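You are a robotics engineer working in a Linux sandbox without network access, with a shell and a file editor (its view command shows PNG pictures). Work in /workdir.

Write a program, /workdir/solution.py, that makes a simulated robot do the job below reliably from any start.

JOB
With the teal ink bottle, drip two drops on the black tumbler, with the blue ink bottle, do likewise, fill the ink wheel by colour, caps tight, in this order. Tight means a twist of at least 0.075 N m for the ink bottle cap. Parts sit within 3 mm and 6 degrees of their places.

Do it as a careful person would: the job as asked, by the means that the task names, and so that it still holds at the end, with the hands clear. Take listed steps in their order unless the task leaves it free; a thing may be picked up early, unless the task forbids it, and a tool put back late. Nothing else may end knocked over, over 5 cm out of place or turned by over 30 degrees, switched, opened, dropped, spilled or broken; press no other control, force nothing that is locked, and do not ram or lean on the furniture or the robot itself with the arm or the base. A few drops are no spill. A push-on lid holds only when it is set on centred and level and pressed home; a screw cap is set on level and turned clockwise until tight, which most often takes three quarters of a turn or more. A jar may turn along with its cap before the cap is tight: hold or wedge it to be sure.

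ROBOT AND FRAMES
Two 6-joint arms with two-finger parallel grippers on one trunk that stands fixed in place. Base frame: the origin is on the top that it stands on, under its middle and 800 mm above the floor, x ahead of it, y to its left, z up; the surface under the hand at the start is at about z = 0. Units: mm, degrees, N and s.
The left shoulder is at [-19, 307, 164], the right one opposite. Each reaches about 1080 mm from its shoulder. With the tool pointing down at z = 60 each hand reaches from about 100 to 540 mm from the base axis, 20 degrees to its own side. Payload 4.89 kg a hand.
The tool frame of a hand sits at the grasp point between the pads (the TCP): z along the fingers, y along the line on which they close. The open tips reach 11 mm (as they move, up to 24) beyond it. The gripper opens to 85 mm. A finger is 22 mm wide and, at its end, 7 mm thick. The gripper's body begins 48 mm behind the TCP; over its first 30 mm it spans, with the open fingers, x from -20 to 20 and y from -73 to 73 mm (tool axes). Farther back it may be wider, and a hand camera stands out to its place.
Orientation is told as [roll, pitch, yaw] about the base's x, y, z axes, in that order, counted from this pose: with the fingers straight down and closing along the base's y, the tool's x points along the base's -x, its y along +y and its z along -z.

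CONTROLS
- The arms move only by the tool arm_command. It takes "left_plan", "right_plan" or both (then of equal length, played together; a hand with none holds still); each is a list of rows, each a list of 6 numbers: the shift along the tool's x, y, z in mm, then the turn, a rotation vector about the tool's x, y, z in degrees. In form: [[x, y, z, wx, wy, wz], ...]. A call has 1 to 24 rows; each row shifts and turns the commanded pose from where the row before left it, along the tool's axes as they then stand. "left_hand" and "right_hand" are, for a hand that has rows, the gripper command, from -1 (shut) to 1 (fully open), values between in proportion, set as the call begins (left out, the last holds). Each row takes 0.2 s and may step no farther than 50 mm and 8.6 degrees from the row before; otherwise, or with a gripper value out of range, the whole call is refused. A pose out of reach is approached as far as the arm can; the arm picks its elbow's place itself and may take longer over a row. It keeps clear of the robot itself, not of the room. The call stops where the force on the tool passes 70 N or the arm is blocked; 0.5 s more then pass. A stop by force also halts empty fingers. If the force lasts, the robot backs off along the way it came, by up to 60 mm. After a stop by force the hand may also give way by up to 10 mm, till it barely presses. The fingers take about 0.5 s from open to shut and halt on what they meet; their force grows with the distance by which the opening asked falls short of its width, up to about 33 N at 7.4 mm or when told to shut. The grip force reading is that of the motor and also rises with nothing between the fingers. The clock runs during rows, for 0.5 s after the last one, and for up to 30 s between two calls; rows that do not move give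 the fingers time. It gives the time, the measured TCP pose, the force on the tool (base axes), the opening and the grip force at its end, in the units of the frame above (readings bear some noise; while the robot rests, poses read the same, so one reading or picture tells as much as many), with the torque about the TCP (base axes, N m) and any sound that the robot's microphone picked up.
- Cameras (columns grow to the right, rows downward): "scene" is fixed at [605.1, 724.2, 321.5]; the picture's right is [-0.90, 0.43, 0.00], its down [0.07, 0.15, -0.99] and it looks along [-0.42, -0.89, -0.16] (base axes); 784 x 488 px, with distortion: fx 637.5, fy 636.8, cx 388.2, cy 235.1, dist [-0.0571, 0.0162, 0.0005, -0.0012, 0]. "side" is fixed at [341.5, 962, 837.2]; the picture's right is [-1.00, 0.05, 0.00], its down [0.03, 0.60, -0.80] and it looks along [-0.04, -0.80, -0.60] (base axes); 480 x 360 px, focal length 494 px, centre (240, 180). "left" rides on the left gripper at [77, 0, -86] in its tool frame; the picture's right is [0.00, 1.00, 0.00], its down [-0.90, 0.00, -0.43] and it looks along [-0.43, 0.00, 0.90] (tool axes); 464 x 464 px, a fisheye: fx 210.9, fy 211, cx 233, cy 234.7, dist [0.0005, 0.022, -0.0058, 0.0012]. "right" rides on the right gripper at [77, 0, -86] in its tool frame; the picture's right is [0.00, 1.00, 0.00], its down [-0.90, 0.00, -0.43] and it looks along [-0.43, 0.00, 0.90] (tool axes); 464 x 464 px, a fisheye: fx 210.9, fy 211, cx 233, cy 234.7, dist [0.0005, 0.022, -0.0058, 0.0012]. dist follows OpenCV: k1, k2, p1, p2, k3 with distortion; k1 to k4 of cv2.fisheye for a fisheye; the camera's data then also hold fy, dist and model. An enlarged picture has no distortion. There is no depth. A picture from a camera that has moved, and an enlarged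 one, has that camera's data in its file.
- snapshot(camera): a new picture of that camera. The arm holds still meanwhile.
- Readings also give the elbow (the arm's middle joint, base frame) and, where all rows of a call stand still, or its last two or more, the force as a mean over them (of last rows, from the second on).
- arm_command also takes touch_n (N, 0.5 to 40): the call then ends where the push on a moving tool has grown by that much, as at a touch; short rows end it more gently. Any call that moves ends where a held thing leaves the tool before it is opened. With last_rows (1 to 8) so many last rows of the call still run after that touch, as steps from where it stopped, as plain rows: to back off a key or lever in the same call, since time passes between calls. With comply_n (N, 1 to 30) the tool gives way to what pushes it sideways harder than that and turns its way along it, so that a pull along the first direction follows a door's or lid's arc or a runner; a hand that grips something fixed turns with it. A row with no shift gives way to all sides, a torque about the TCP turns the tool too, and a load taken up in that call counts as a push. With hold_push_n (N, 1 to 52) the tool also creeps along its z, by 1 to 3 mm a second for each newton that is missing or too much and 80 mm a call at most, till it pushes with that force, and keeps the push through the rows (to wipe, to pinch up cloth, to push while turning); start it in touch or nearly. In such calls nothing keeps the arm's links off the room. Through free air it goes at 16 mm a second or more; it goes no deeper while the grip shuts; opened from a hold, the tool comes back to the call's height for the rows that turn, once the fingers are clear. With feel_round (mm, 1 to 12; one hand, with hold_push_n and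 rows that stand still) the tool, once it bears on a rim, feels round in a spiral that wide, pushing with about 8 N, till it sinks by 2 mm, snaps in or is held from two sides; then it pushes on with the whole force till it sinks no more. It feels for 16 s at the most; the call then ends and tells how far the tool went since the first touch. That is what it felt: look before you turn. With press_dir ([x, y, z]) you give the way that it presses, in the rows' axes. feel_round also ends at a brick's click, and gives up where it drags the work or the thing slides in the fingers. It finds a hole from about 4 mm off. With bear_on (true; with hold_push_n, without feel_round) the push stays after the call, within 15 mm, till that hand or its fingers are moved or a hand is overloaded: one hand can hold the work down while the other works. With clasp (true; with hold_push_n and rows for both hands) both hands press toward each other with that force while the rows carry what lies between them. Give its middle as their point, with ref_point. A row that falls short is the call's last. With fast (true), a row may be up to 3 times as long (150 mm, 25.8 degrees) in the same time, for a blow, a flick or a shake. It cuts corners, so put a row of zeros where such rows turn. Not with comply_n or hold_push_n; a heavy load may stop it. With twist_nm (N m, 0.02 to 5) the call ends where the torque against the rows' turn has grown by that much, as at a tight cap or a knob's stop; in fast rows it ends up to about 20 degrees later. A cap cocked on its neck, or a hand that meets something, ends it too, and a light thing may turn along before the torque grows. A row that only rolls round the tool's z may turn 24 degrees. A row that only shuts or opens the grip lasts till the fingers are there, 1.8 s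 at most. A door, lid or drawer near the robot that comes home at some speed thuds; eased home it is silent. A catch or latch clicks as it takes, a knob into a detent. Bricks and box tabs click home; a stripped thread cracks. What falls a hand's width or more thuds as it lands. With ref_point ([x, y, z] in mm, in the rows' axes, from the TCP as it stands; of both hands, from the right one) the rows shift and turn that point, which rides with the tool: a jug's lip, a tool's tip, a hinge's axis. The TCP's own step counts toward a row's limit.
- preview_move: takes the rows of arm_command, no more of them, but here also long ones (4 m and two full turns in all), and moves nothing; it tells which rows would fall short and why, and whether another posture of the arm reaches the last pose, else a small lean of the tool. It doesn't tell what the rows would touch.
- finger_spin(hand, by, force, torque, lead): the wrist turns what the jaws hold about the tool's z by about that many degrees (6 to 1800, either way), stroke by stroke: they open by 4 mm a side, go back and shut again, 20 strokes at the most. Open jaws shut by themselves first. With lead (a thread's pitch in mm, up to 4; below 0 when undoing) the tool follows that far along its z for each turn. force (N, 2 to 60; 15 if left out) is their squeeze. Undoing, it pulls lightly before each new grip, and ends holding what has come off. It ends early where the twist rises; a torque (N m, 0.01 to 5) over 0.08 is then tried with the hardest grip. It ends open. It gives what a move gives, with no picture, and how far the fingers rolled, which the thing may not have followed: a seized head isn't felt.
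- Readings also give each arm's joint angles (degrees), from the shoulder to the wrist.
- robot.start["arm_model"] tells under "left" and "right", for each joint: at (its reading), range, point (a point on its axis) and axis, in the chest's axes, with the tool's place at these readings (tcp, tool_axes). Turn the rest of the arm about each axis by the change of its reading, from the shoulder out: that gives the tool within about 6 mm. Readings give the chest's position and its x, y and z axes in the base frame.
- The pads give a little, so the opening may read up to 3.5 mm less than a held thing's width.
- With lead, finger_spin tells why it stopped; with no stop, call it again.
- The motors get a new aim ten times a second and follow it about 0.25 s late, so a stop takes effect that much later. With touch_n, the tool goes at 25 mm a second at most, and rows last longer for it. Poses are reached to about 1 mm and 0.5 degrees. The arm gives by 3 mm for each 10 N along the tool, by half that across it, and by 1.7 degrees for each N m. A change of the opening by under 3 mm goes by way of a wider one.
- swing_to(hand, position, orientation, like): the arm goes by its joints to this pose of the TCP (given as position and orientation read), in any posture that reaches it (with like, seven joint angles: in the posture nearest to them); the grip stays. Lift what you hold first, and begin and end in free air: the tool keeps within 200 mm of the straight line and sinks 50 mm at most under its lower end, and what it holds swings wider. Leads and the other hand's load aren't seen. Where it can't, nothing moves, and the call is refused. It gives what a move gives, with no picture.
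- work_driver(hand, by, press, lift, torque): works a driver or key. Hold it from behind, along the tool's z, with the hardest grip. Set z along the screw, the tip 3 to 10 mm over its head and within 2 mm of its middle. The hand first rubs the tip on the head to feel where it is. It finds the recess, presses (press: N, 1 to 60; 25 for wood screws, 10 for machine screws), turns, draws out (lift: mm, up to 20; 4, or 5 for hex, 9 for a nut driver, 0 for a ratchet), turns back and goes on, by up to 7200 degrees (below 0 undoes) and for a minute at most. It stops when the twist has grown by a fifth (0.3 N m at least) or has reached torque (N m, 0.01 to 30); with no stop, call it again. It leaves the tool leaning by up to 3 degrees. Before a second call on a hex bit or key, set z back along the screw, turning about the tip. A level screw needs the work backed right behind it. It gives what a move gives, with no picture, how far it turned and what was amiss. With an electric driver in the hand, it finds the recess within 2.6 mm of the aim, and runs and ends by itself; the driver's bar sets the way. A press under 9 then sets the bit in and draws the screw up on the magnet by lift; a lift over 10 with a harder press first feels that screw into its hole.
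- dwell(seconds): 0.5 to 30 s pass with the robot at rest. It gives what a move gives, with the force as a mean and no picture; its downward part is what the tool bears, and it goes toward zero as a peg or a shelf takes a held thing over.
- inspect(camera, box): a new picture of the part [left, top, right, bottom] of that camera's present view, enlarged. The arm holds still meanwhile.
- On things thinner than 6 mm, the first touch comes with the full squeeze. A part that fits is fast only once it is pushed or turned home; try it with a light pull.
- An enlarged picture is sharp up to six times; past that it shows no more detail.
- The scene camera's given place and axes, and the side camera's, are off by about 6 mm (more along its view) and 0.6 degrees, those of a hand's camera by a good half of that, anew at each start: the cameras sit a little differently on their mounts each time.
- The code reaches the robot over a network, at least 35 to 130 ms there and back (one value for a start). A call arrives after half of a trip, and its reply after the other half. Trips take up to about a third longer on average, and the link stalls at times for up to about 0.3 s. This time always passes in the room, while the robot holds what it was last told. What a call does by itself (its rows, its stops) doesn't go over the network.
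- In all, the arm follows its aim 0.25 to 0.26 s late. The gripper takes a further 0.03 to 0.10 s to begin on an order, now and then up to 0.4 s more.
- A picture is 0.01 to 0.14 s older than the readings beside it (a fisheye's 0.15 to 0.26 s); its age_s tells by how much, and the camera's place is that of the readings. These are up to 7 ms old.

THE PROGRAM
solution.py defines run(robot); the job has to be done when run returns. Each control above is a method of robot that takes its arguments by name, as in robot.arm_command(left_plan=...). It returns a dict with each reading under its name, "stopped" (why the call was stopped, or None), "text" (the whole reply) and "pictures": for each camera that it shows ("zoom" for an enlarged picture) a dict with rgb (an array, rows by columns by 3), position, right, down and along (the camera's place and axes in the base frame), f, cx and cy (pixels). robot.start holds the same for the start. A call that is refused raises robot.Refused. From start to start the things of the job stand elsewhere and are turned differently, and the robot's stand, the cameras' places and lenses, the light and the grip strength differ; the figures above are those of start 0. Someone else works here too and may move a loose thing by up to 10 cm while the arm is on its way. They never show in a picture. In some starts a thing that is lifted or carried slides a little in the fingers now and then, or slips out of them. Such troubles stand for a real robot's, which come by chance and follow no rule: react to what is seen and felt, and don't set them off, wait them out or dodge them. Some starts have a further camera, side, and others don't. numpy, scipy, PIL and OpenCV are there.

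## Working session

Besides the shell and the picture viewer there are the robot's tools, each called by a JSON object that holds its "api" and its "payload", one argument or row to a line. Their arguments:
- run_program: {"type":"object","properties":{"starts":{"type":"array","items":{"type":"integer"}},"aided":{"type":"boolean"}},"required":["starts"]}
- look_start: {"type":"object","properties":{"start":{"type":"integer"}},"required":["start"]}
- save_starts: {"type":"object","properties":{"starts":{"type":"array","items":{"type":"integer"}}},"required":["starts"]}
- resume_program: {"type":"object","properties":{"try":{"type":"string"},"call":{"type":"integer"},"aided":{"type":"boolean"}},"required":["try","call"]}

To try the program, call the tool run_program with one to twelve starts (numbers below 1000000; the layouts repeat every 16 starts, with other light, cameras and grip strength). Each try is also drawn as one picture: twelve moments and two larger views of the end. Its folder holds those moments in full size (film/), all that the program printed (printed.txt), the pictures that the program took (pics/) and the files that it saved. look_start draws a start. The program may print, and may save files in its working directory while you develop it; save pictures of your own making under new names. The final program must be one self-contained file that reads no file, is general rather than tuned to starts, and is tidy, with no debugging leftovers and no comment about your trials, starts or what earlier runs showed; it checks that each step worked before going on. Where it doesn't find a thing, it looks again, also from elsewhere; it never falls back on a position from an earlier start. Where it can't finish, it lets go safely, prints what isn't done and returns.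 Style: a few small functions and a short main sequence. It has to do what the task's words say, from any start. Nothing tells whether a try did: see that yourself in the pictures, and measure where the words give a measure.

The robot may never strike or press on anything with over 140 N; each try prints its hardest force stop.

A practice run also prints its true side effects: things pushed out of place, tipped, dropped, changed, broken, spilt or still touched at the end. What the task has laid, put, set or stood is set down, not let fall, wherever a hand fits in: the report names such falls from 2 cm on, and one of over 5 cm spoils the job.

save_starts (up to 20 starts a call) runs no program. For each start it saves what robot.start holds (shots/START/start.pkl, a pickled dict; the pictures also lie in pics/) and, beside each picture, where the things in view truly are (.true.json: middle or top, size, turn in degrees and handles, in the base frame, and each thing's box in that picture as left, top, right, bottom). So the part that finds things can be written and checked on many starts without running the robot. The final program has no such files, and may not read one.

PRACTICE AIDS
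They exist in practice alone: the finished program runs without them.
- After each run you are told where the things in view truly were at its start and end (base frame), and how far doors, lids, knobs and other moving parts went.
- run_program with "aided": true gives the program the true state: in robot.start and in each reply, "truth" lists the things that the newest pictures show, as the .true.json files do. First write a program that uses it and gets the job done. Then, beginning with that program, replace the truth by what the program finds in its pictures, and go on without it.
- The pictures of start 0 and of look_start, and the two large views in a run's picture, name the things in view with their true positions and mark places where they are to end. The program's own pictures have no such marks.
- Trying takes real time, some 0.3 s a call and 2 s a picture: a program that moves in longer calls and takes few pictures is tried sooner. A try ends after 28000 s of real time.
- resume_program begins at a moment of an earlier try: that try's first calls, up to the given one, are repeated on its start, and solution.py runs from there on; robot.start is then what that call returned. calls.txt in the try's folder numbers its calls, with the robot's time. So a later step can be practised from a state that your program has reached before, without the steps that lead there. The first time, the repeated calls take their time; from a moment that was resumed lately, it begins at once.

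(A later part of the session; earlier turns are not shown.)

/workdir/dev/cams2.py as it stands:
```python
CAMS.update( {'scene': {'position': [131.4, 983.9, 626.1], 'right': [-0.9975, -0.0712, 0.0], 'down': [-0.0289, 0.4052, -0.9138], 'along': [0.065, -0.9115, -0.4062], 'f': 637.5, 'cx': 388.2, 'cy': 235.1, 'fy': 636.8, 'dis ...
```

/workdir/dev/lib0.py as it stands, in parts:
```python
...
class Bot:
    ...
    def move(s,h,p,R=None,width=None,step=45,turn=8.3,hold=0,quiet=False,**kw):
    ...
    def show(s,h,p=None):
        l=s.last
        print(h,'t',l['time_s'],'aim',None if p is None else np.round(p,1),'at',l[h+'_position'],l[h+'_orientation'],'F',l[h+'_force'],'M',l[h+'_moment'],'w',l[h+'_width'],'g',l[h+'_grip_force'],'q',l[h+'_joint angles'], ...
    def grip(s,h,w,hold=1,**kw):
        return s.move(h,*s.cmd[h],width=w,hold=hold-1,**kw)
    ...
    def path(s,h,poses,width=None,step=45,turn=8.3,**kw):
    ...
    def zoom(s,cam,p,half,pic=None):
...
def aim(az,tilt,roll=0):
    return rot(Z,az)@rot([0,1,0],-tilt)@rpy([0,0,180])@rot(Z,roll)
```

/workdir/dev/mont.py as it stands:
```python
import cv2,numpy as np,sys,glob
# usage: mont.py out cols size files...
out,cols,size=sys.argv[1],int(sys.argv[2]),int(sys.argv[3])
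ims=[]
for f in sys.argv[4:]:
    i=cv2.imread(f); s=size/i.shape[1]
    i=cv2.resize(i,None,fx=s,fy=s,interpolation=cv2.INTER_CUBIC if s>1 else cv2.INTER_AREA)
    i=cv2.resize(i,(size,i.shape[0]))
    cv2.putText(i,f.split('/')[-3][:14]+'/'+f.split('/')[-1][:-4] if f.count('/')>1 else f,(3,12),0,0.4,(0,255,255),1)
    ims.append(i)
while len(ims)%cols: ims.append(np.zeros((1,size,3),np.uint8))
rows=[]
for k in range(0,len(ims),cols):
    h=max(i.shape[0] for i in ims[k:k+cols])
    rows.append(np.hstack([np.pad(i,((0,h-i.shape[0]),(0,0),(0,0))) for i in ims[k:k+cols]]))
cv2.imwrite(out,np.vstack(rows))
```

View /workdir/view/a.png

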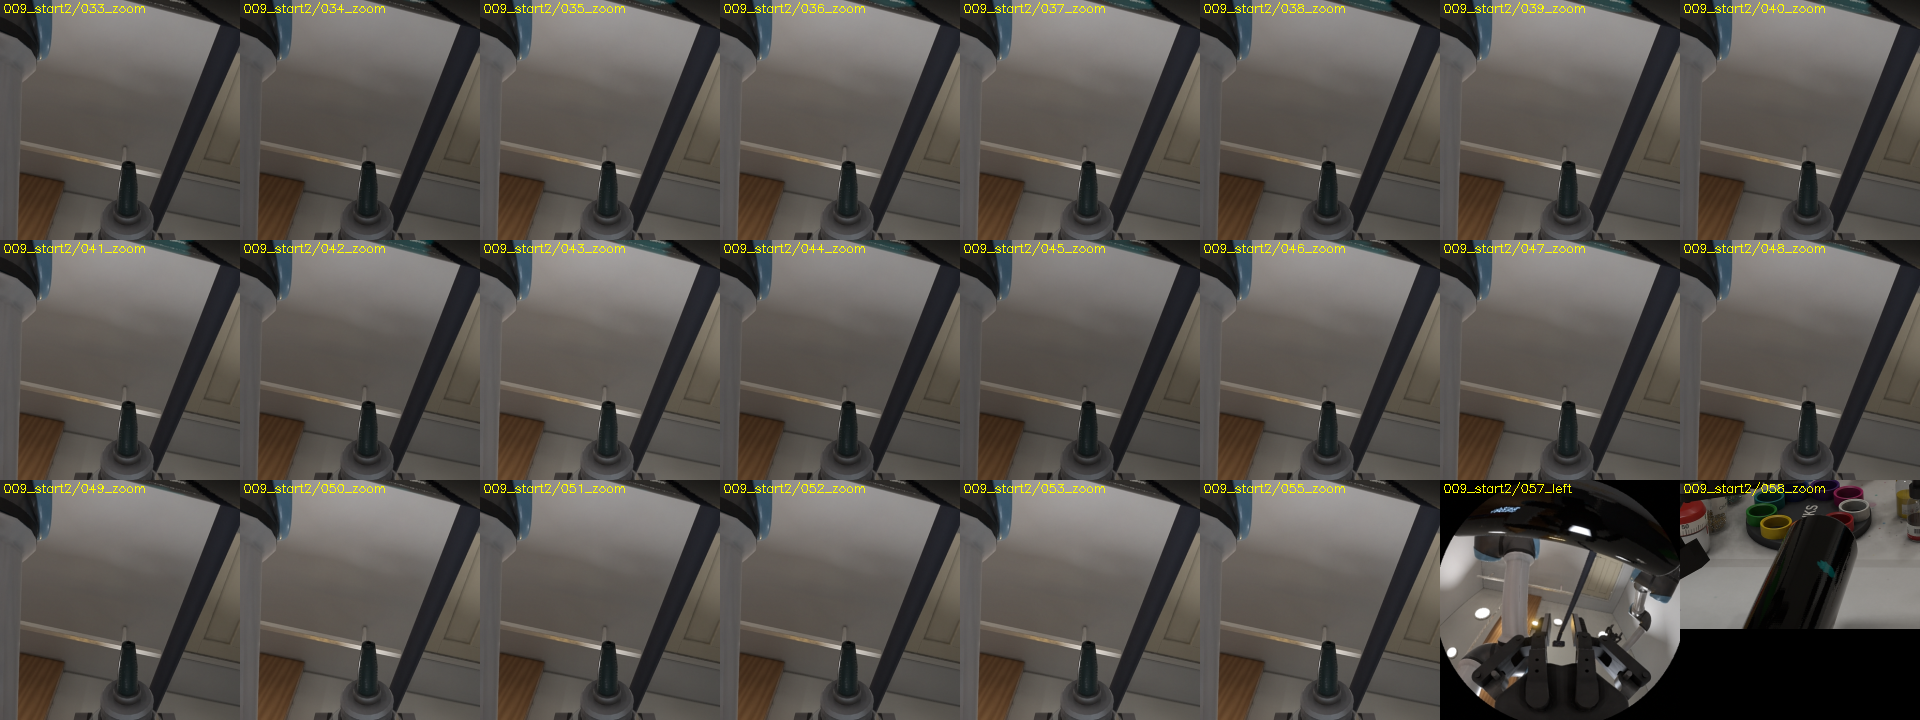

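View /workdir/runs/009_start2/pics/058_zoom.png

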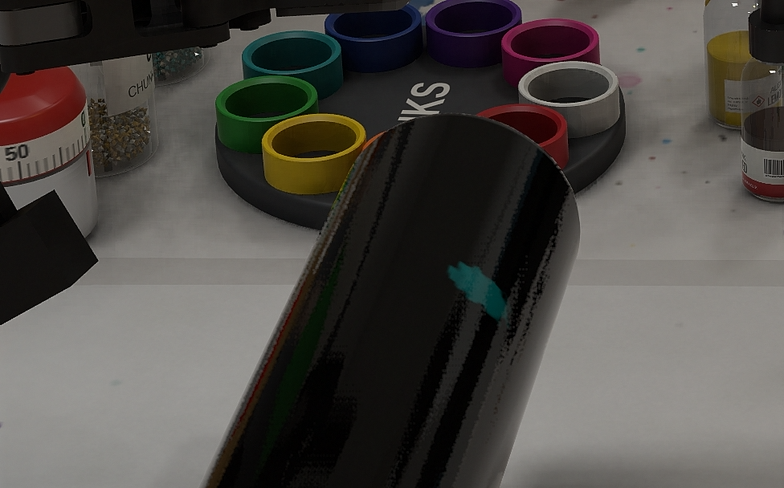

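```bash
cd /workdir; cat dev/lib0.py dev/cams2.py > solution.py; cat >> solution.py <<'E'
import time
def run(robot):
    b=Bot(robot)
    b.zoom('scene',[350,130,125],70)
    b.move('left',[361,50,220])
    b.zoom('scene',[350,130,125],70)
    b.move('left',[361,190,220],width=23.1,step=10)
    b.zoom('scene',[350,130,125],70)
    b.zoom('side',[350,130,125],90)
    b.move('left',[361,50,220],step=10)
    b.zoom('scene',[350,130,125],70)
    b.move('left',[361,190,220],width=0,step=10)
    b.zoom('scene',[350,130,125],70)
    b.move('left',[361,50,220],step=10)
    b.zoom('scene',[350,130,125],70)
    b.move('left',[361,190,220],width=24.6,step=10)
    b.zoom('scene',[350,130,125],70)
    b.move('left',[361,50,220],width=21,step=10)
    b.zoom('scene',[350,130,125],70)
E
```

```text
(no output)
```

{"api": "resume_program", "payload": {
  "try": "008_start2",
  "call": 22
}}

```text
start 2: the program ran to its end; ended at 55 s after 16 calls; force stops 0; side effects: ink teal is still touched; picture: runs/010_start2/film.png
truly, at the start (base frame, mm): teal ink bottle middle [223.0, -201.0, 43.0], turned -82.0 degrees; black tumbler middle [350.0, 135.0, 96.0], turned 0.0 degrees; blue ink bottle middle [211.0, -258.0, 43.0], turned -70.0 degrees; red ink bottle middle [275.0, -173.0, 43.0], turned 78.0 degrees; orange ink bottle middle [363.0, -347.0, 43.0], turned -89.0 degrees; yellow ink bottle middle [297.0, -229.0, 43.0], turned -81.0 degrees; green ink bottle middle [283.0, -277.0, 43.0], turned -88.0 degrees; purple ink bottle middle [184.0, -313.0, 43.0], turned -62.0 degrees; pink ink bottle middle [234.0, -380.0, 43.0], turned 95.0 degrees; white ink bottle middle [187.0, -99.0, 43.0], turned -85.0 degrees; ink bottle cap middle [180.0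, -166.0, 17.0], turned -101.0 degrees; ink bottle cap middle [162.0, -233.0, 17.0], turned -90.0 degrees; ink bottle cap middle [299.0, -397.0, 73.0], turned -106.0 degrees; ink bottle cap middle [234.0, -380.0, 73.0], turned 95.0 degrees; ink bottle cap middle [363.0, -347.0, 73.0], turned -89.0 degrees; turner arm middle [350.0, 245.0, 96.0], turned 0.0 degrees
truly, at the end (base frame, mm): teal ink bottle middle [360.0, 52.0, 207.0], turned 138.0 degrees; black tumbler middle [350.0, 135.0, 96.0], turned -180.0 degrees; blue ink bottle middle [211.0, -258.0, 43.0], turned -70.0 degrees; red ink bottle middle [275.0, -173.0, 43.0], turned 78.0 degrees; orange ink bottle middle [363.0, -347.0, 43.0], turned -89.0 degrees; yellow ink bottle middle [297.0, -229.0, 43.0], turned -81.0 degrees; green ink bottle middle [283.0, -277.0, 43.0], turned -88.0 degrees; purple ink bottle middle [184.0, -313.0, 43.0], turned -62.0 degrees; pink ink bottle middle [234.0, -380.0, 43.0], turned 95.0 degrees; white ink bottle middle [187.0, -99.0, 43.0], turned -85.0 degrees; ink bottle cap middle [180.0, -166.0, 17.0], turned -101.0 degrees; ink bottle cap middle [162.0, -233.0, 17.0], turned -90.0 degrees; turner arm middle [350.0, 245.0, 96.0], turned -180.0 degrees; parchment sheet middle [365.0, 89.0, 1.0], its own corners [[202.0, 272.0, 0.0], [224.0, -112.0, 5.0], [529.0, -94.0, 5.0], [506.0, 290.0, 0.0]], 100% lying open; ink bottle cap middle [187.0, -99.0, 73.0], turned -85.0 degrees; ink bottle cap middle [275.0, -173.0, 73.0], turned 78.0 degrees
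truly, parts that move: drive socket turns from 0 (shut) to 360 (open) degrees: 693.5 at the start, 693.5 to 901.1 on the way, 901.1 at the end
left t 34.2 aim [361.  50. 220.] at [360.7, 50.5, 220.4] [-113.2, -76.7, -67.6] F [-0.6, 0.3, 0.0] M [0.02, 0.02, -0.02] w 27.9 g 3.9 q [22.6, 44.6, 0.0, 70.8, 19.8, 67.8, -169.9]  {"left joints allow a turn about the tool's z of": [0.0, -340.0]}
left t 37.6 aim [361. 190. 220.] at [361.2, 190.0, 220.4] [-113.7, -76.6, -67.0] F [0.2, 0.4, -1.0] M [-0.02, -0.01, 0.04] w 27.9 g 24.2 q [9.9, 36.3, 0.0, 85.9, 26.8, 80.3, -168.6]  {"left joints allow a turn about the tool's z of": [0.0, -340.0]}
left t 41.1 aim [361.  50. 220.] at [361.4, 50.1, 220.3] [-113.7, -76.6, -67.1] F [0.1, -0.2, 0.0] M [0.02, 0.03, -0.02] w 27.9 g 24.0 q [22.6, 44.7, 0.0, 70.7, 19.7, 67.7, -169.9]  {"left joints allow a turn about the tool's z of": [0.0, -340.0]}
left t 44.6 aim [361. 190. 220.] at [361.1, 190.7, 220.0] [-113.8, -76.6, -67.0] F [-1.1, 0.1, 0.3] M [-0.01, 0.01, 0.01] w 27.9 g 38.5 q [9.8, 36.3, 0.0, 86.1, 26.9, 80.3, -168.6]  {"left joints allow a turn about the tool's z of": [0.0, -340.0]}
left t 48.0 aim [361.  50. 220.] at [360.7, 49.8, 220.2] [-113.7, -76.6, -67.1] F [0.3, 0.0, -0.3] M [-0.03, -0.01, 0.03] w 27.9 g 38.3 q [22.6, 44.7, 0.0, 70.7, 19.7, 67.7, -169.9]  {"left joints allow a turn about the tool's z of": [0.0, -340.0]}
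left t 51.4 aim [361. 190. 220.] at [361.1, 190.4, 220.1] [-114.1, -76.5, -66.6] F [-0.5, 0.4, -1.4] M [0.02, -0.01, -0.03] w 27.9 g 15.3 q [9.9, 36.3, 0.0, 86.0, 26.8, 80.3, -168.6]  {"left joints allow a turn about the tool's z of": [0.0, -340.0]}
left t 54.9 aim [361.  50. 220.] at [361.6, 49.7, 219.6] [-114.2, -76.5, -66.6] F [1.1, 0.1, -0.6] M [-0.02, 0.01, 0.02] w 27.9 g 37.8 q [22.6, 44.9, 0.0, 70.6, 19.6, 67.7, -169.9]  {"left joints allow a turn about the tool's z of": [0.0, -340.0]}
```

```bash
cd /workdir; cat > dev/last.sh <<'E'
#!/bin/bash
# montage of the newest run's pictures: last.sh cols size
d=$(ls -d /workdir/runs/* | tail -1)
python3 /workdir/dev/mont.py /workdir/view/a.png $1 $2 $(ls $d/pics/*.png | grep -v /000_ | tail -n +${3:-1} | head -${4:-999})
E
chmod +x dev/last.sh; dev/last.sh 3 640
```

```text
(no output)
```

View /workdir/view/a.png

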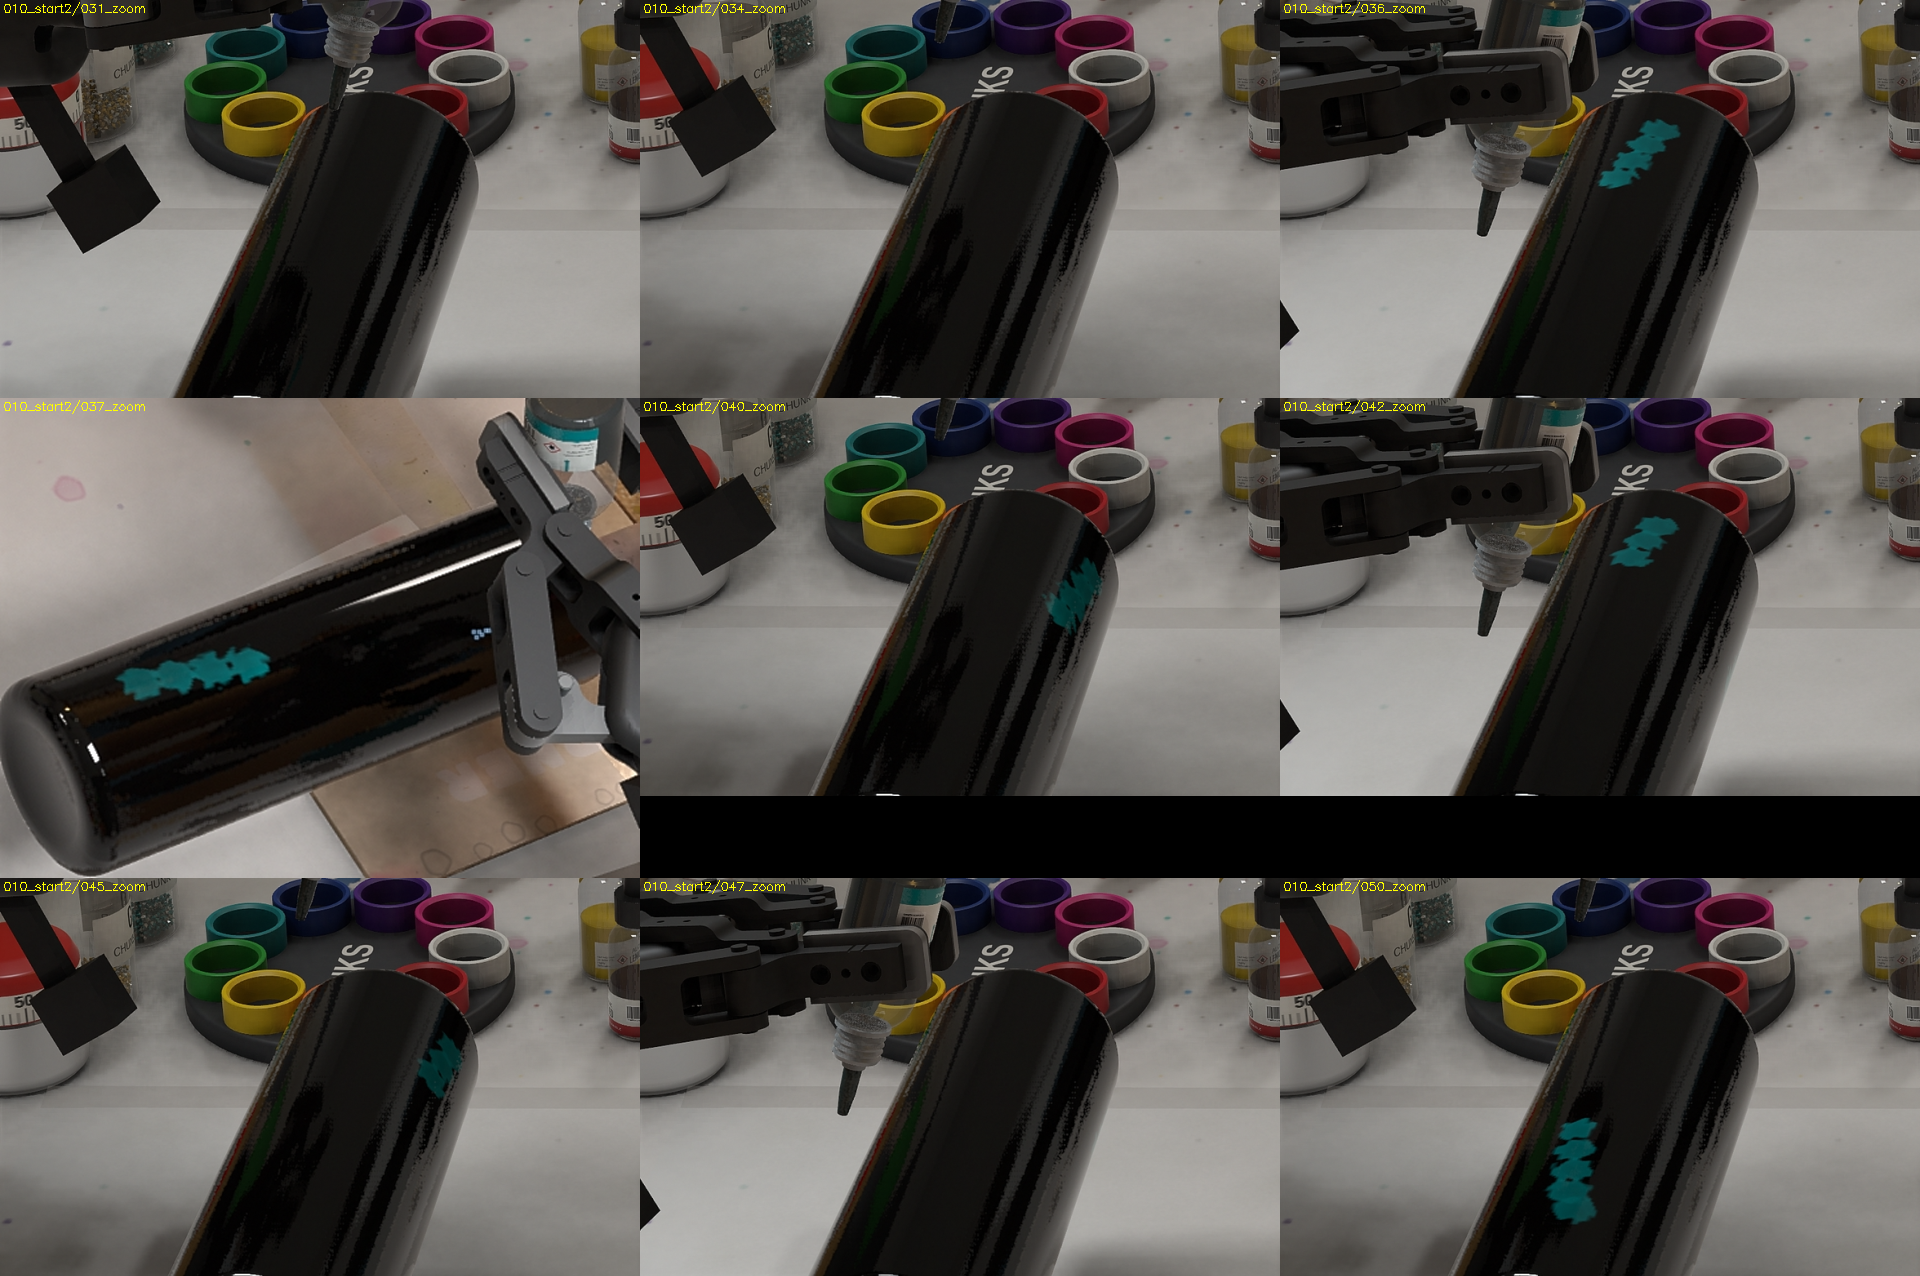

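```bash
cd /workdir; sed -i "s/, {k:v for k,v in l.items() if not k.startswith(('left_','right_','chest'))/, {k:v for k,v in l.items() if not k.startswith(('left','right','chest','stopped in'))/" dev/lib0.py; cat dev/lib0.py dev/cams2.py > solution.py; cat >> solution.py <<'E'
import time
def run(robot):
    b=Bot(robot)
    b.move('left',[375,-56,48],aim(180,70),quiet=True)
    b.move('left',[335,-56,32],aim(180,70),step=15,quiet=True)
    b.grip('left',24.3,hold=2)
    b.path('left',[([330,-55,150],aim(180,70)),([368,80,245],aim(180,90))],step=30)
    b.path('left',[([368,80,245],aim(180,90,80)),([372,80,245],aim(180,90,165))])
    for k in range(11):
        if k:
            t=b.last['time_s'];r=b.grip('left',24.3-0.3*k,quiet=True); print(k,round(r['time_s']-t,1),r['left_width'],r['left_grip_force'])
        b.zoom('left',[355,92,133],30)
    robot.snapshot(camera='left')
E
```

```text
(no output)
```

{"api": "resume_program", "payload": {
  "try": "006_start2",
  "call": 15
}}

```text
start 2: the program ran to its end; ended at 41 s after 27 calls; force stops 0; side effects: ink teal is still touched; picture: runs/011_start2/film.png
truly, at the start (base frame, mm): teal ink bottle middle [223.0, -201.0, 43.0], turned -82.0 degrees; black tumbler middle [350.0, 135.0, 96.0], turned 0.0 degrees; blue ink bottle middle [211.0, -258.0, 43.0], turned -70.0 degrees; red ink bottle middle [275.0, -173.0, 43.0], turned 78.0 degrees; orange ink bottle middle [363.0, -347.0, 43.0], turned -89.0 degrees; yellow ink bottle middle [297.0, -229.0, 43.0], turned -81.0 degrees; green ink bottle middle [283.0, -277.0, 43.0], turned -88.0 degrees; purple ink bottle middle [184.0, -313.0, 43.0], turned -62.0 degrees; pink ink bottle middle [234.0, -380.0, 43.0], turned 95.0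 degrees; white ink bottle middle [187.0, -99.0, 43.0], turned -85.0 degrees; ink bottle cap middle [180.0, -166.0, 17.0], turned -101.0 degrees; ink bottle cap middle [162.0, -233.0, 17.0], turned -90.0 degrees; ink bottle cap middle [299.0, -397.0, 73.0], turned -106.0 degrees; ink bottle cap middle [234.0, -380.0, 73.0], turned 95.0 degrees; ink bottle cap middle [363.0, -347.0, 73.0], turned -89.0 degrees; turner arm middle [350.0, 245.0, 96.0], turned 0.0 degrees
truly, at the end (base frame, mm): teal ink bottle middle [373.0, 82.0, 232.0], turned 137.0 degrees; black tumbler middle [350.0, 135.0, 96.0], turned 0.0 degrees; blue ink bottle middle [211.0, -258.0, 43.0], turned -70.0 degrees; red ink bottle middle [275.0, -173.0, 43.0], turned 78.0 degrees; orange ink bottle middle [363.0, -347.0, 43.0], turned -89.0 degrees; yellow ink bottle middle [297.0, -229.0, 43.0], turned -81.0 degrees; green ink bottle middle [283.0, -277.0, 43.0], turned -88.0 degrees; purple ink bottle middle [184.0, -313.0, 43.0], turned -62.0 degrees; pink ink bottle middle [234.0, -380.0, 43.0], turned 95.0 degrees; white ink bottle middle [187.0, -99.0, 43.0], turned -85.0 degrees; ink bottle cap middle [180.0, -166.0, 17.0], turned -101.0 degrees; ink bottle cap middle [162.0, -233.0, 17.0], turned -90.0 degrees; turner arm middle [350.0, 245.0, 96.0], turned 0.0 degrees; parchment sheet middle [365.0, 89.0, 1.0], its own corners [[202.0, 272.0, 0.0], [224.0, -112.0, 5.0], [529.0, -94.0, 5.0], [506.0, 290.0, 0.0]], 100% lying open; stir stick middle [555.0, 117.0, 1.0], turned -92.0 degrees; ink bottle cap middle [187.0, -99.0, 73.0], turned -85.0 degrees
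truly, parts that move: dial turns from 0 (shut) to 355 (open) degrees: 0 at the start, 0 to 0 on the way, 0 at the end
left t 24.6 aim [335. -56.  32.] at [334.8, -56.0, 31.2] [-0.2, 70.3, -0.2] F [0.2, -0.1, 0.2] M [0.01, 0.01, 0.02] w 28.2 g 14.9 q [32.3, 49.9, 0.0, 76.6, 59.4, 59.8, 11.9]  {}
left t 27.2 aim [368.  80. 245.] at [369.2, 79.8, 244.9] [125.3, 89.8, 125.1] F [-1.1, -1.6, 0.3] M [-0.03, -0.03, -0.02] w 28.2 g 15.0 q [19.8, 39.6, 0.0, 72.4, 21.9, 70.4, 0.1]  {}
left t 31.9 aim [372.  80. 245.] at [373.6, 78.5, 244.1] [-91.0, -75.0, -89.3] F [-0.5, 0.1, 0.4] M [-0.05, -0.02, 0.0] w 28.2 g 15.0 q [19.8, 40.3, 0.0, 71.3, 21.4, 70.5, -165.1]  {}
1 0.9 28.2 15.2
2 0.8 28.2 19.7
3 0.8 28.2 19.6
4 0.9 28.2 19.2
5 0.8 28.2 19.4
6 1.3 28.2 23.0
7 0.8 28.2 23.6
8 0.9 28.2 23.4
9 0.8 28.2 22.9
10 1.3 28.2 30.7
```

```bash
cd /workdir; dev/last.sh 4 400
```

```text
(no output)
```

View /workdir/view/a.png

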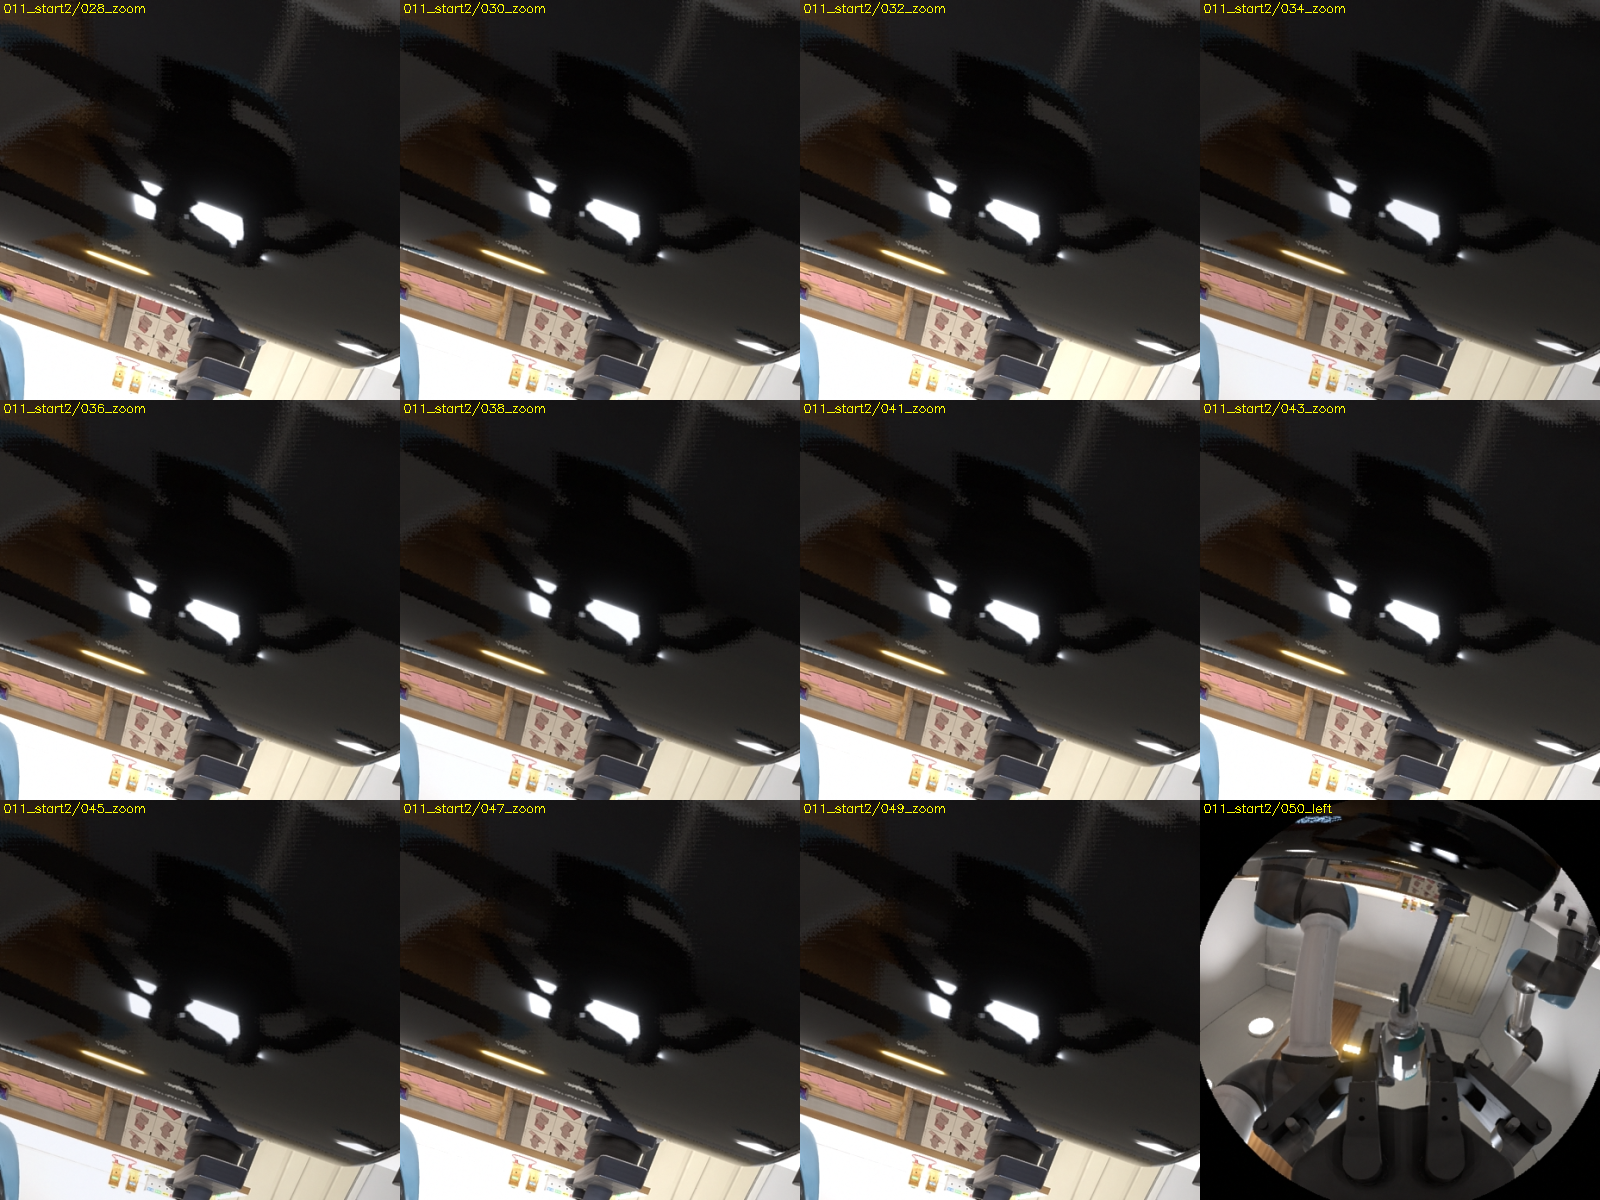

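```bash
cd /workdir; cat dev/lib0.py dev/cams2.py > solution.py; cat >> solution.py <<'E'
import time
def run(robot):
    b=Bot(robot)
    b.move('left',[375,-56,48],aim(180,70),quiet=True)
    b.move('left',[335,-56,32],aim(180,70),step=15,quiet=True)
    b.grip('left',24.5,hold=2)
    b.path('left',[([330,-55,150],aim(180,70)),([345,80,250],aim(180,90))],step=30)
    b.path('left',[([345,80,250],aim(180,90,80)),([345,80,250],aim(180,90,165))])
    for k in range(19):
        if k:
            t=b.last['time_s'];r=b.grip('left',24.5-0.25*k,quiet=True); print(k,round(r['time_s']-t,1),r['left_width'],r['left_grip_force'])
        b.zoom('left',[355,92,133],30)
    robot.snapshot(camera='left')
E
```

```text
(no output)
```

{"api": "resume_program", "payload": {
  "try": "006_start2",
  "call": 15
}}

```text
start 2: the program crashed; ended at 32 s after 6 calls; force stops 0; side effects: ink teal is still touched; picture: runs/012_start2/film.png
truly, at the start (base frame, mm): teal ink bottle middle [223.0, -201.0, 43.0], turned -82.0 degrees; black tumbler middle [350.0, 135.0, 96.0], turned 0.0 degrees; blue ink bottle middle [211.0, -258.0, 43.0], turned -70.0 degrees; red ink bottle middle [275.0, -173.0, 43.0], turned 78.0 degrees; orange ink bottle middle [363.0, -347.0, 43.0], turned -89.0 degrees; yellow ink bottle middle [297.0, -229.0, 43.0], turned -81.0 degrees; green ink bottle middle [283.0, -277.0, 43.0], turned -88.0 degrees; purple ink bottle middle [184.0, -313.0, 43.0], turned -62.0 degrees; pink ink bottle middle [234.0, -380.0, 43.0], turned 95.0 degrees; white ink bottle middle [187.0, -99.0, 43.0], turned -85.0 degrees; ink bottle cap middle [180.0, -166.0, 17.0], turned -101.0 degrees; ink bottle cap middle [162.0, -233.0, 17.0], turned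 -90.0 degrees; ink bottle cap middle [299.0, -397.0, 73.0], turned -106.0 degrees; ink bottle cap middle [234.0, -380.0, 73.0], turned 95.0 degrees; ink bottle cap middle [363.0, -347.0, 73.0], turned -89.0 degrees; turner arm middle [350.0, 245.0, 96.0], turned 0.0 degrees
truly, at the end (base frame, mm): teal ink bottle middle [347.0, 82.0, 238.0], turned 137.0 degrees; black tumbler middle [350.0, 135.0, 96.0], turned -180.0 degrees; blue ink bottle middle [211.0, -258.0, 43.0], turned -70.0 degrees; red ink bottle middle [275.0, -173.0, 43.0], turned 78.0 degrees; orange ink bottle middle [363.0, -347.0, 43.0], turned -89.0 degrees; yellow ink bottle middle [297.0, -229.0, 43.0], turned -81.0 degrees; green ink bottle middle [283.0, -277.0, 43.0], turned -88.0 degrees; purple ink bottle middle [184.0, -313.0, 43.0], turned -62.0 degrees; pink ink bottle middle [234.0, -380.0, 43.0], turned 95.0 degrees; white ink bottle middle [187.0, -99.0, 43.0], turned -85.0 degrees; ink bottle cap middle [180.0, -166.0, 17.0], turned -101.0 degrees; ink bottle cap middle [162.0, -233.0, 17.0], turned -90.0 degrees; turner arm middle [350.0, 245.0, 96.0], turned -180.0 degrees; parchment sheet middle [365.0, 89.0, 1.0], its own corners [[202.0, 272.0, 0.0], [224.0, -112.0, 5.0], [529.0, -94.0, 5.0], [506.0, 290.0, 0.0]], 100% lying open; ink bottle cap middle [187.0, -99.0, 73.0], turned -85.0 degrees; ink bottle cap middle [275.0, -173.0, 73.0], turned 78.0 degrees
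truly, parts that move: dial turns from 0 (shut) to 355 (open) degrees: 0 at the start, 0 to 0 on the way, 0 at the end
left t 24.6 aim [335. -56.  32.] at [334.8, -56.0, 31.2] [-0.2, 70.3, -0.2] F [0.2, -0.1, 0.2] M [0.01, 0.01, 0.02] w 28.2 g 14.9 q [32.3, 49.9, 0.0, 76.6, 59.4, 59.8, 11.9]  {}
left t 27.2 aim [345.  80. 250.] at [346.7, 79.3, 249.7] [127.7, 89.9, 127.4] F [-0.7, -1.3, 0.1] M [-0.03, -0.01, 0.0] w 28.2 g 15.0 q [20.6, 36.9, 0.0, 76.3, 23.1, 69.7, 0.1]  {}
left t 31.9 aim [345.  80. 250.] at [346.8, 79.2, 250.0] [-90.3, -75.1, -90.0] F [-0.2, 0.0, -0.7] M [-0.01, 0.0, 0.0] w 28.2 g 14.6 q [20.6, 36.9, 0.0, 76.3, 23.1, 69.7, -165.1]  {}
Traceback (most recent call last):
  File "solution.py", line 93, in run
    b.zoom('left',[355,92,133],30)
    ~~~~~~^^^^^^^^^^^^^^^^^^^^^^^^
  File "solution.py", line 76, in zoom
    return s.r.inspect(camera=cam,box=[int(u-h),int(v-h),int(u+h),int(v+h)])
           ~~~~~~~~~~~^^^^^^^^^^^^^^^^^^^^^^^^^^^^^^^^^^^^^^^^^^^^^^^^^^^^^^
Refused: -26 is not a number from 0 to 464
```

```bash
cd /workdir; dev/last.sh 7 270
```

```text
ls: cannot access '/workdir/runs/012_start2/pics/*.png': No such file or directory
Traceback (most recent call last):
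  File "/workdir/dev/mont.py", line 16, in <module>
    cv2.imwrite(out,np.vstack(rows))
                    ~~~~~~~~~^^^^^^
ValueError: need at least one array to concatenate
```

View /workdir/view/a.png

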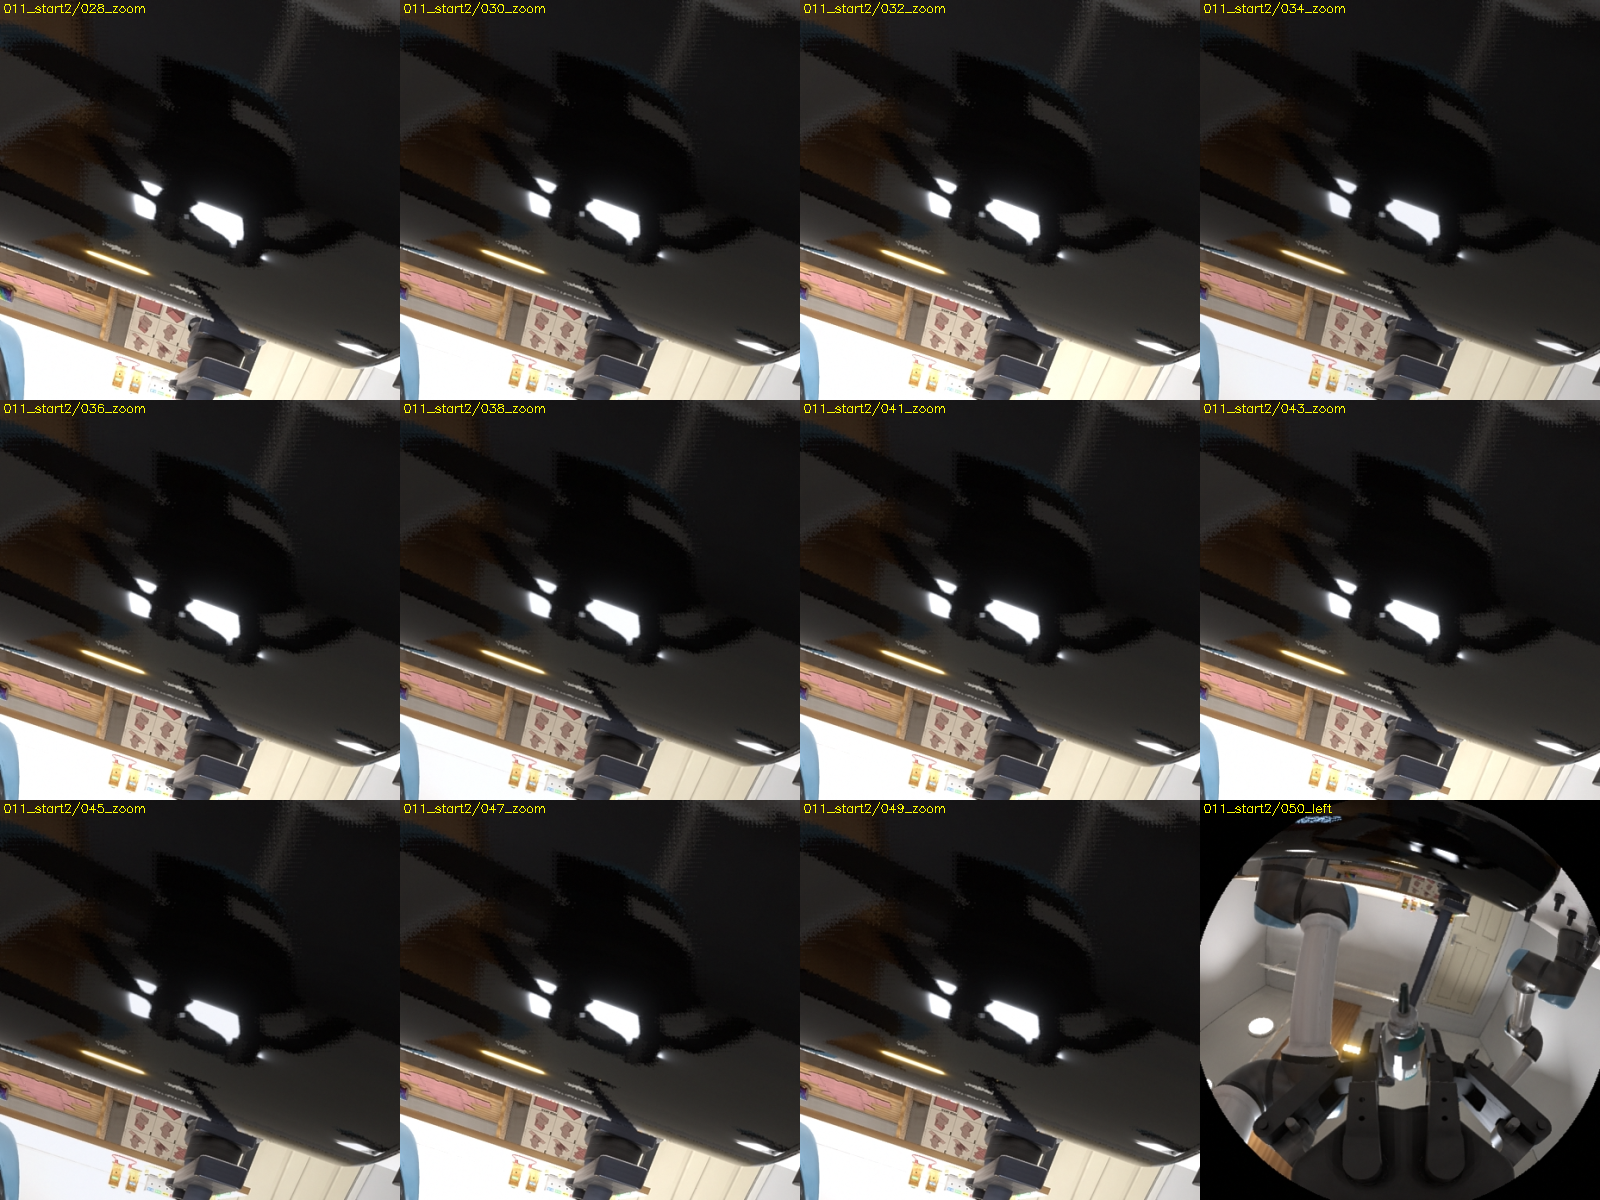

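```bash
cd /workdir; sed -i 's/box=\[int(u-h),int(v-h),int(u+h),int(v+h)\]/box=[max(0,int(u-h)),max(0,int(v-h)),int(u+h),int(v+h)]/' dev/lib0.py; cat dev/lib0.py dev/cams2.py > solution.py; cat >> solution.py <<'E'
import time
def run(robot):
    b=Bot(robot)
    g=0
    for k in range(19):
        t=b.last['time_s'];r=b.grip('left',24.5-0.25*k,quiet=True); print(k,24.5-0.25*k,round(r['time_s']-t,1),r['left_width'],r['left_grip_force'])
        if r['left_grip_force']>g+1.2:
            g=r['left_grip_force']
            robot.snapshot(camera='left')
            b.zoom('scene',[350,90,125],50)
E
```

```text
(no output)
```

{"api": "resume_program", "payload": {
  "try": "012_start2",
  "call": 20
}}

```text
start 2: the program ran to its end; ended at 48 s after 29 calls; force stops 0; side effects: ink teal is still touched; picture: runs/013_start2/film.png
truly, at the start (base frame, mm): teal ink bottle middle [223.0, -201.0, 43.0], turned -82.0 degrees; black tumbler middle [350.0, 135.0, 96.0], turned 0.0 degrees; blue ink bottle middle [211.0, -258.0, 43.0], turned -70.0 degrees; red ink bottle middle [275.0, -173.0, 43.0], turned 78.0 degrees; orange ink bottle middle [363.0, -347.0, 43.0], turned -89.0 degrees; yellow ink bottle middle [297.0, -229.0, 43.0], turned -81.0 degrees; green ink bottle middle [283.0, -277.0, 43.0], turned -88.0 degrees; purple ink bottle middle [184.0, -313.0, 43.0], turned -62.0 degrees; pink ink bottle middle [234.0, -380.0, 43.0], turned 95.0 degrees; white ink bottle middle [187.0, -99.0, 43.0], turned -85.0 degrees; ink bottle cap middle [180.0, -166.0, 17.0], turned -101.0 degrees; ink bottle cap middle [162.0, -233.0, 17.0], turned -90.0 degrees; ink bottle cap middle [299.0, -397.0, 73.0], turned -106.0 degrees; ink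 bottle cap middle [234.0, -380.0, 73.0], turned 95.0 degrees; ink bottle cap middle [363.0, -347.0, 73.0], turned -89.0 degrees; turner arm middle [350.0, 245.0, 96.0], turned 0.0 degrees
truly, at the end (base frame, mm): teal ink bottle middle [347.0, 82.0, 237.0], turned 137.0 degrees; black tumbler middle [350.0, 135.0, 96.0], turned 0.0 degrees; blue ink bottle middle [211.0, -258.0, 43.0], turned -70.0 degrees; red ink bottle middle [275.0, -173.0, 43.0], turned 78.0 degrees; orange ink bottle middle [363.0, -347.0, 43.0], turned -89.0 degrees; yellow ink bottle middle [297.0, -229.0, 43.0], turned -81.0 degrees; green ink bottle middle [283.0, -277.0, 43.0], turned -88.0 degrees; purple ink bottle middle [184.0, -313.0, 43.0], turned -62.0 degrees; pink ink bottle middle [234.0, -380.0, 43.0], turned 95.0 degrees; white ink bottle middle [187.0, -99.0, 43.0], turned -85.0 degrees; ink bottle cap middle [180.0, -166.0, 17.0], turned -101.0 degrees; ink bottle cap middle [162.0, -233.0, 17.0], turned -90.0 degrees; turner arm middle [350.0, 245.0, 96.0], turned 0.0 degrees; parchment sheet middle [365.0, 89.0, 1.0], its own corners [[202.0, 272.0, 0.0], [224.0, -112.0, 5.0], [529.0, -94.0, 5.0], [506.0, 290.0, 0.0]], 100% lying open; ink bottle cap middle [187.0, -99.0, 73.0], turned -85.0 degrees; ink bottle cap middle [275.0, -173.0, 73.0], turned 78.0 degrees
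truly, parts that move: dial turns from 0 (shut) to 355 (open) degrees: 0 at the start, 0 to 0 on the way, 0 at the end
0 24.5 0.8 27.9 14.8
1 24.25 0.9 27.9 15.3
2 24.0 0.8 27.9 15.0
3 23.75 0.7 27.9 14.8
4 23.5 0.8 27.9 19.1
5 23.25 0.9 27.9 19.6
6 23.0 1.2 27.9 24.1
7 22.75 0.9 27.9 23.9
8 22.5 0.8 27.9 23.3
9 22.25 0.7 27.9 23.1
10 22.0 0.8 27.9 23.6
11 21.75 0.7 27.9 23.5
12 21.5 0.8 27.9 31.2
13 21.25 0.9 27.9 31.0
14 21.0 0.7 27.9 30.9
15 20.75 0.8 27.9 31.2
16 20.5 1.3 27.9 39.3
17 20.25 0.8 27.9 39.0
18 20.0 0.8 27.9 38.9
```

```bash
cd /workdir; dev/last.sh 4 464
```

```text
(no output)
```

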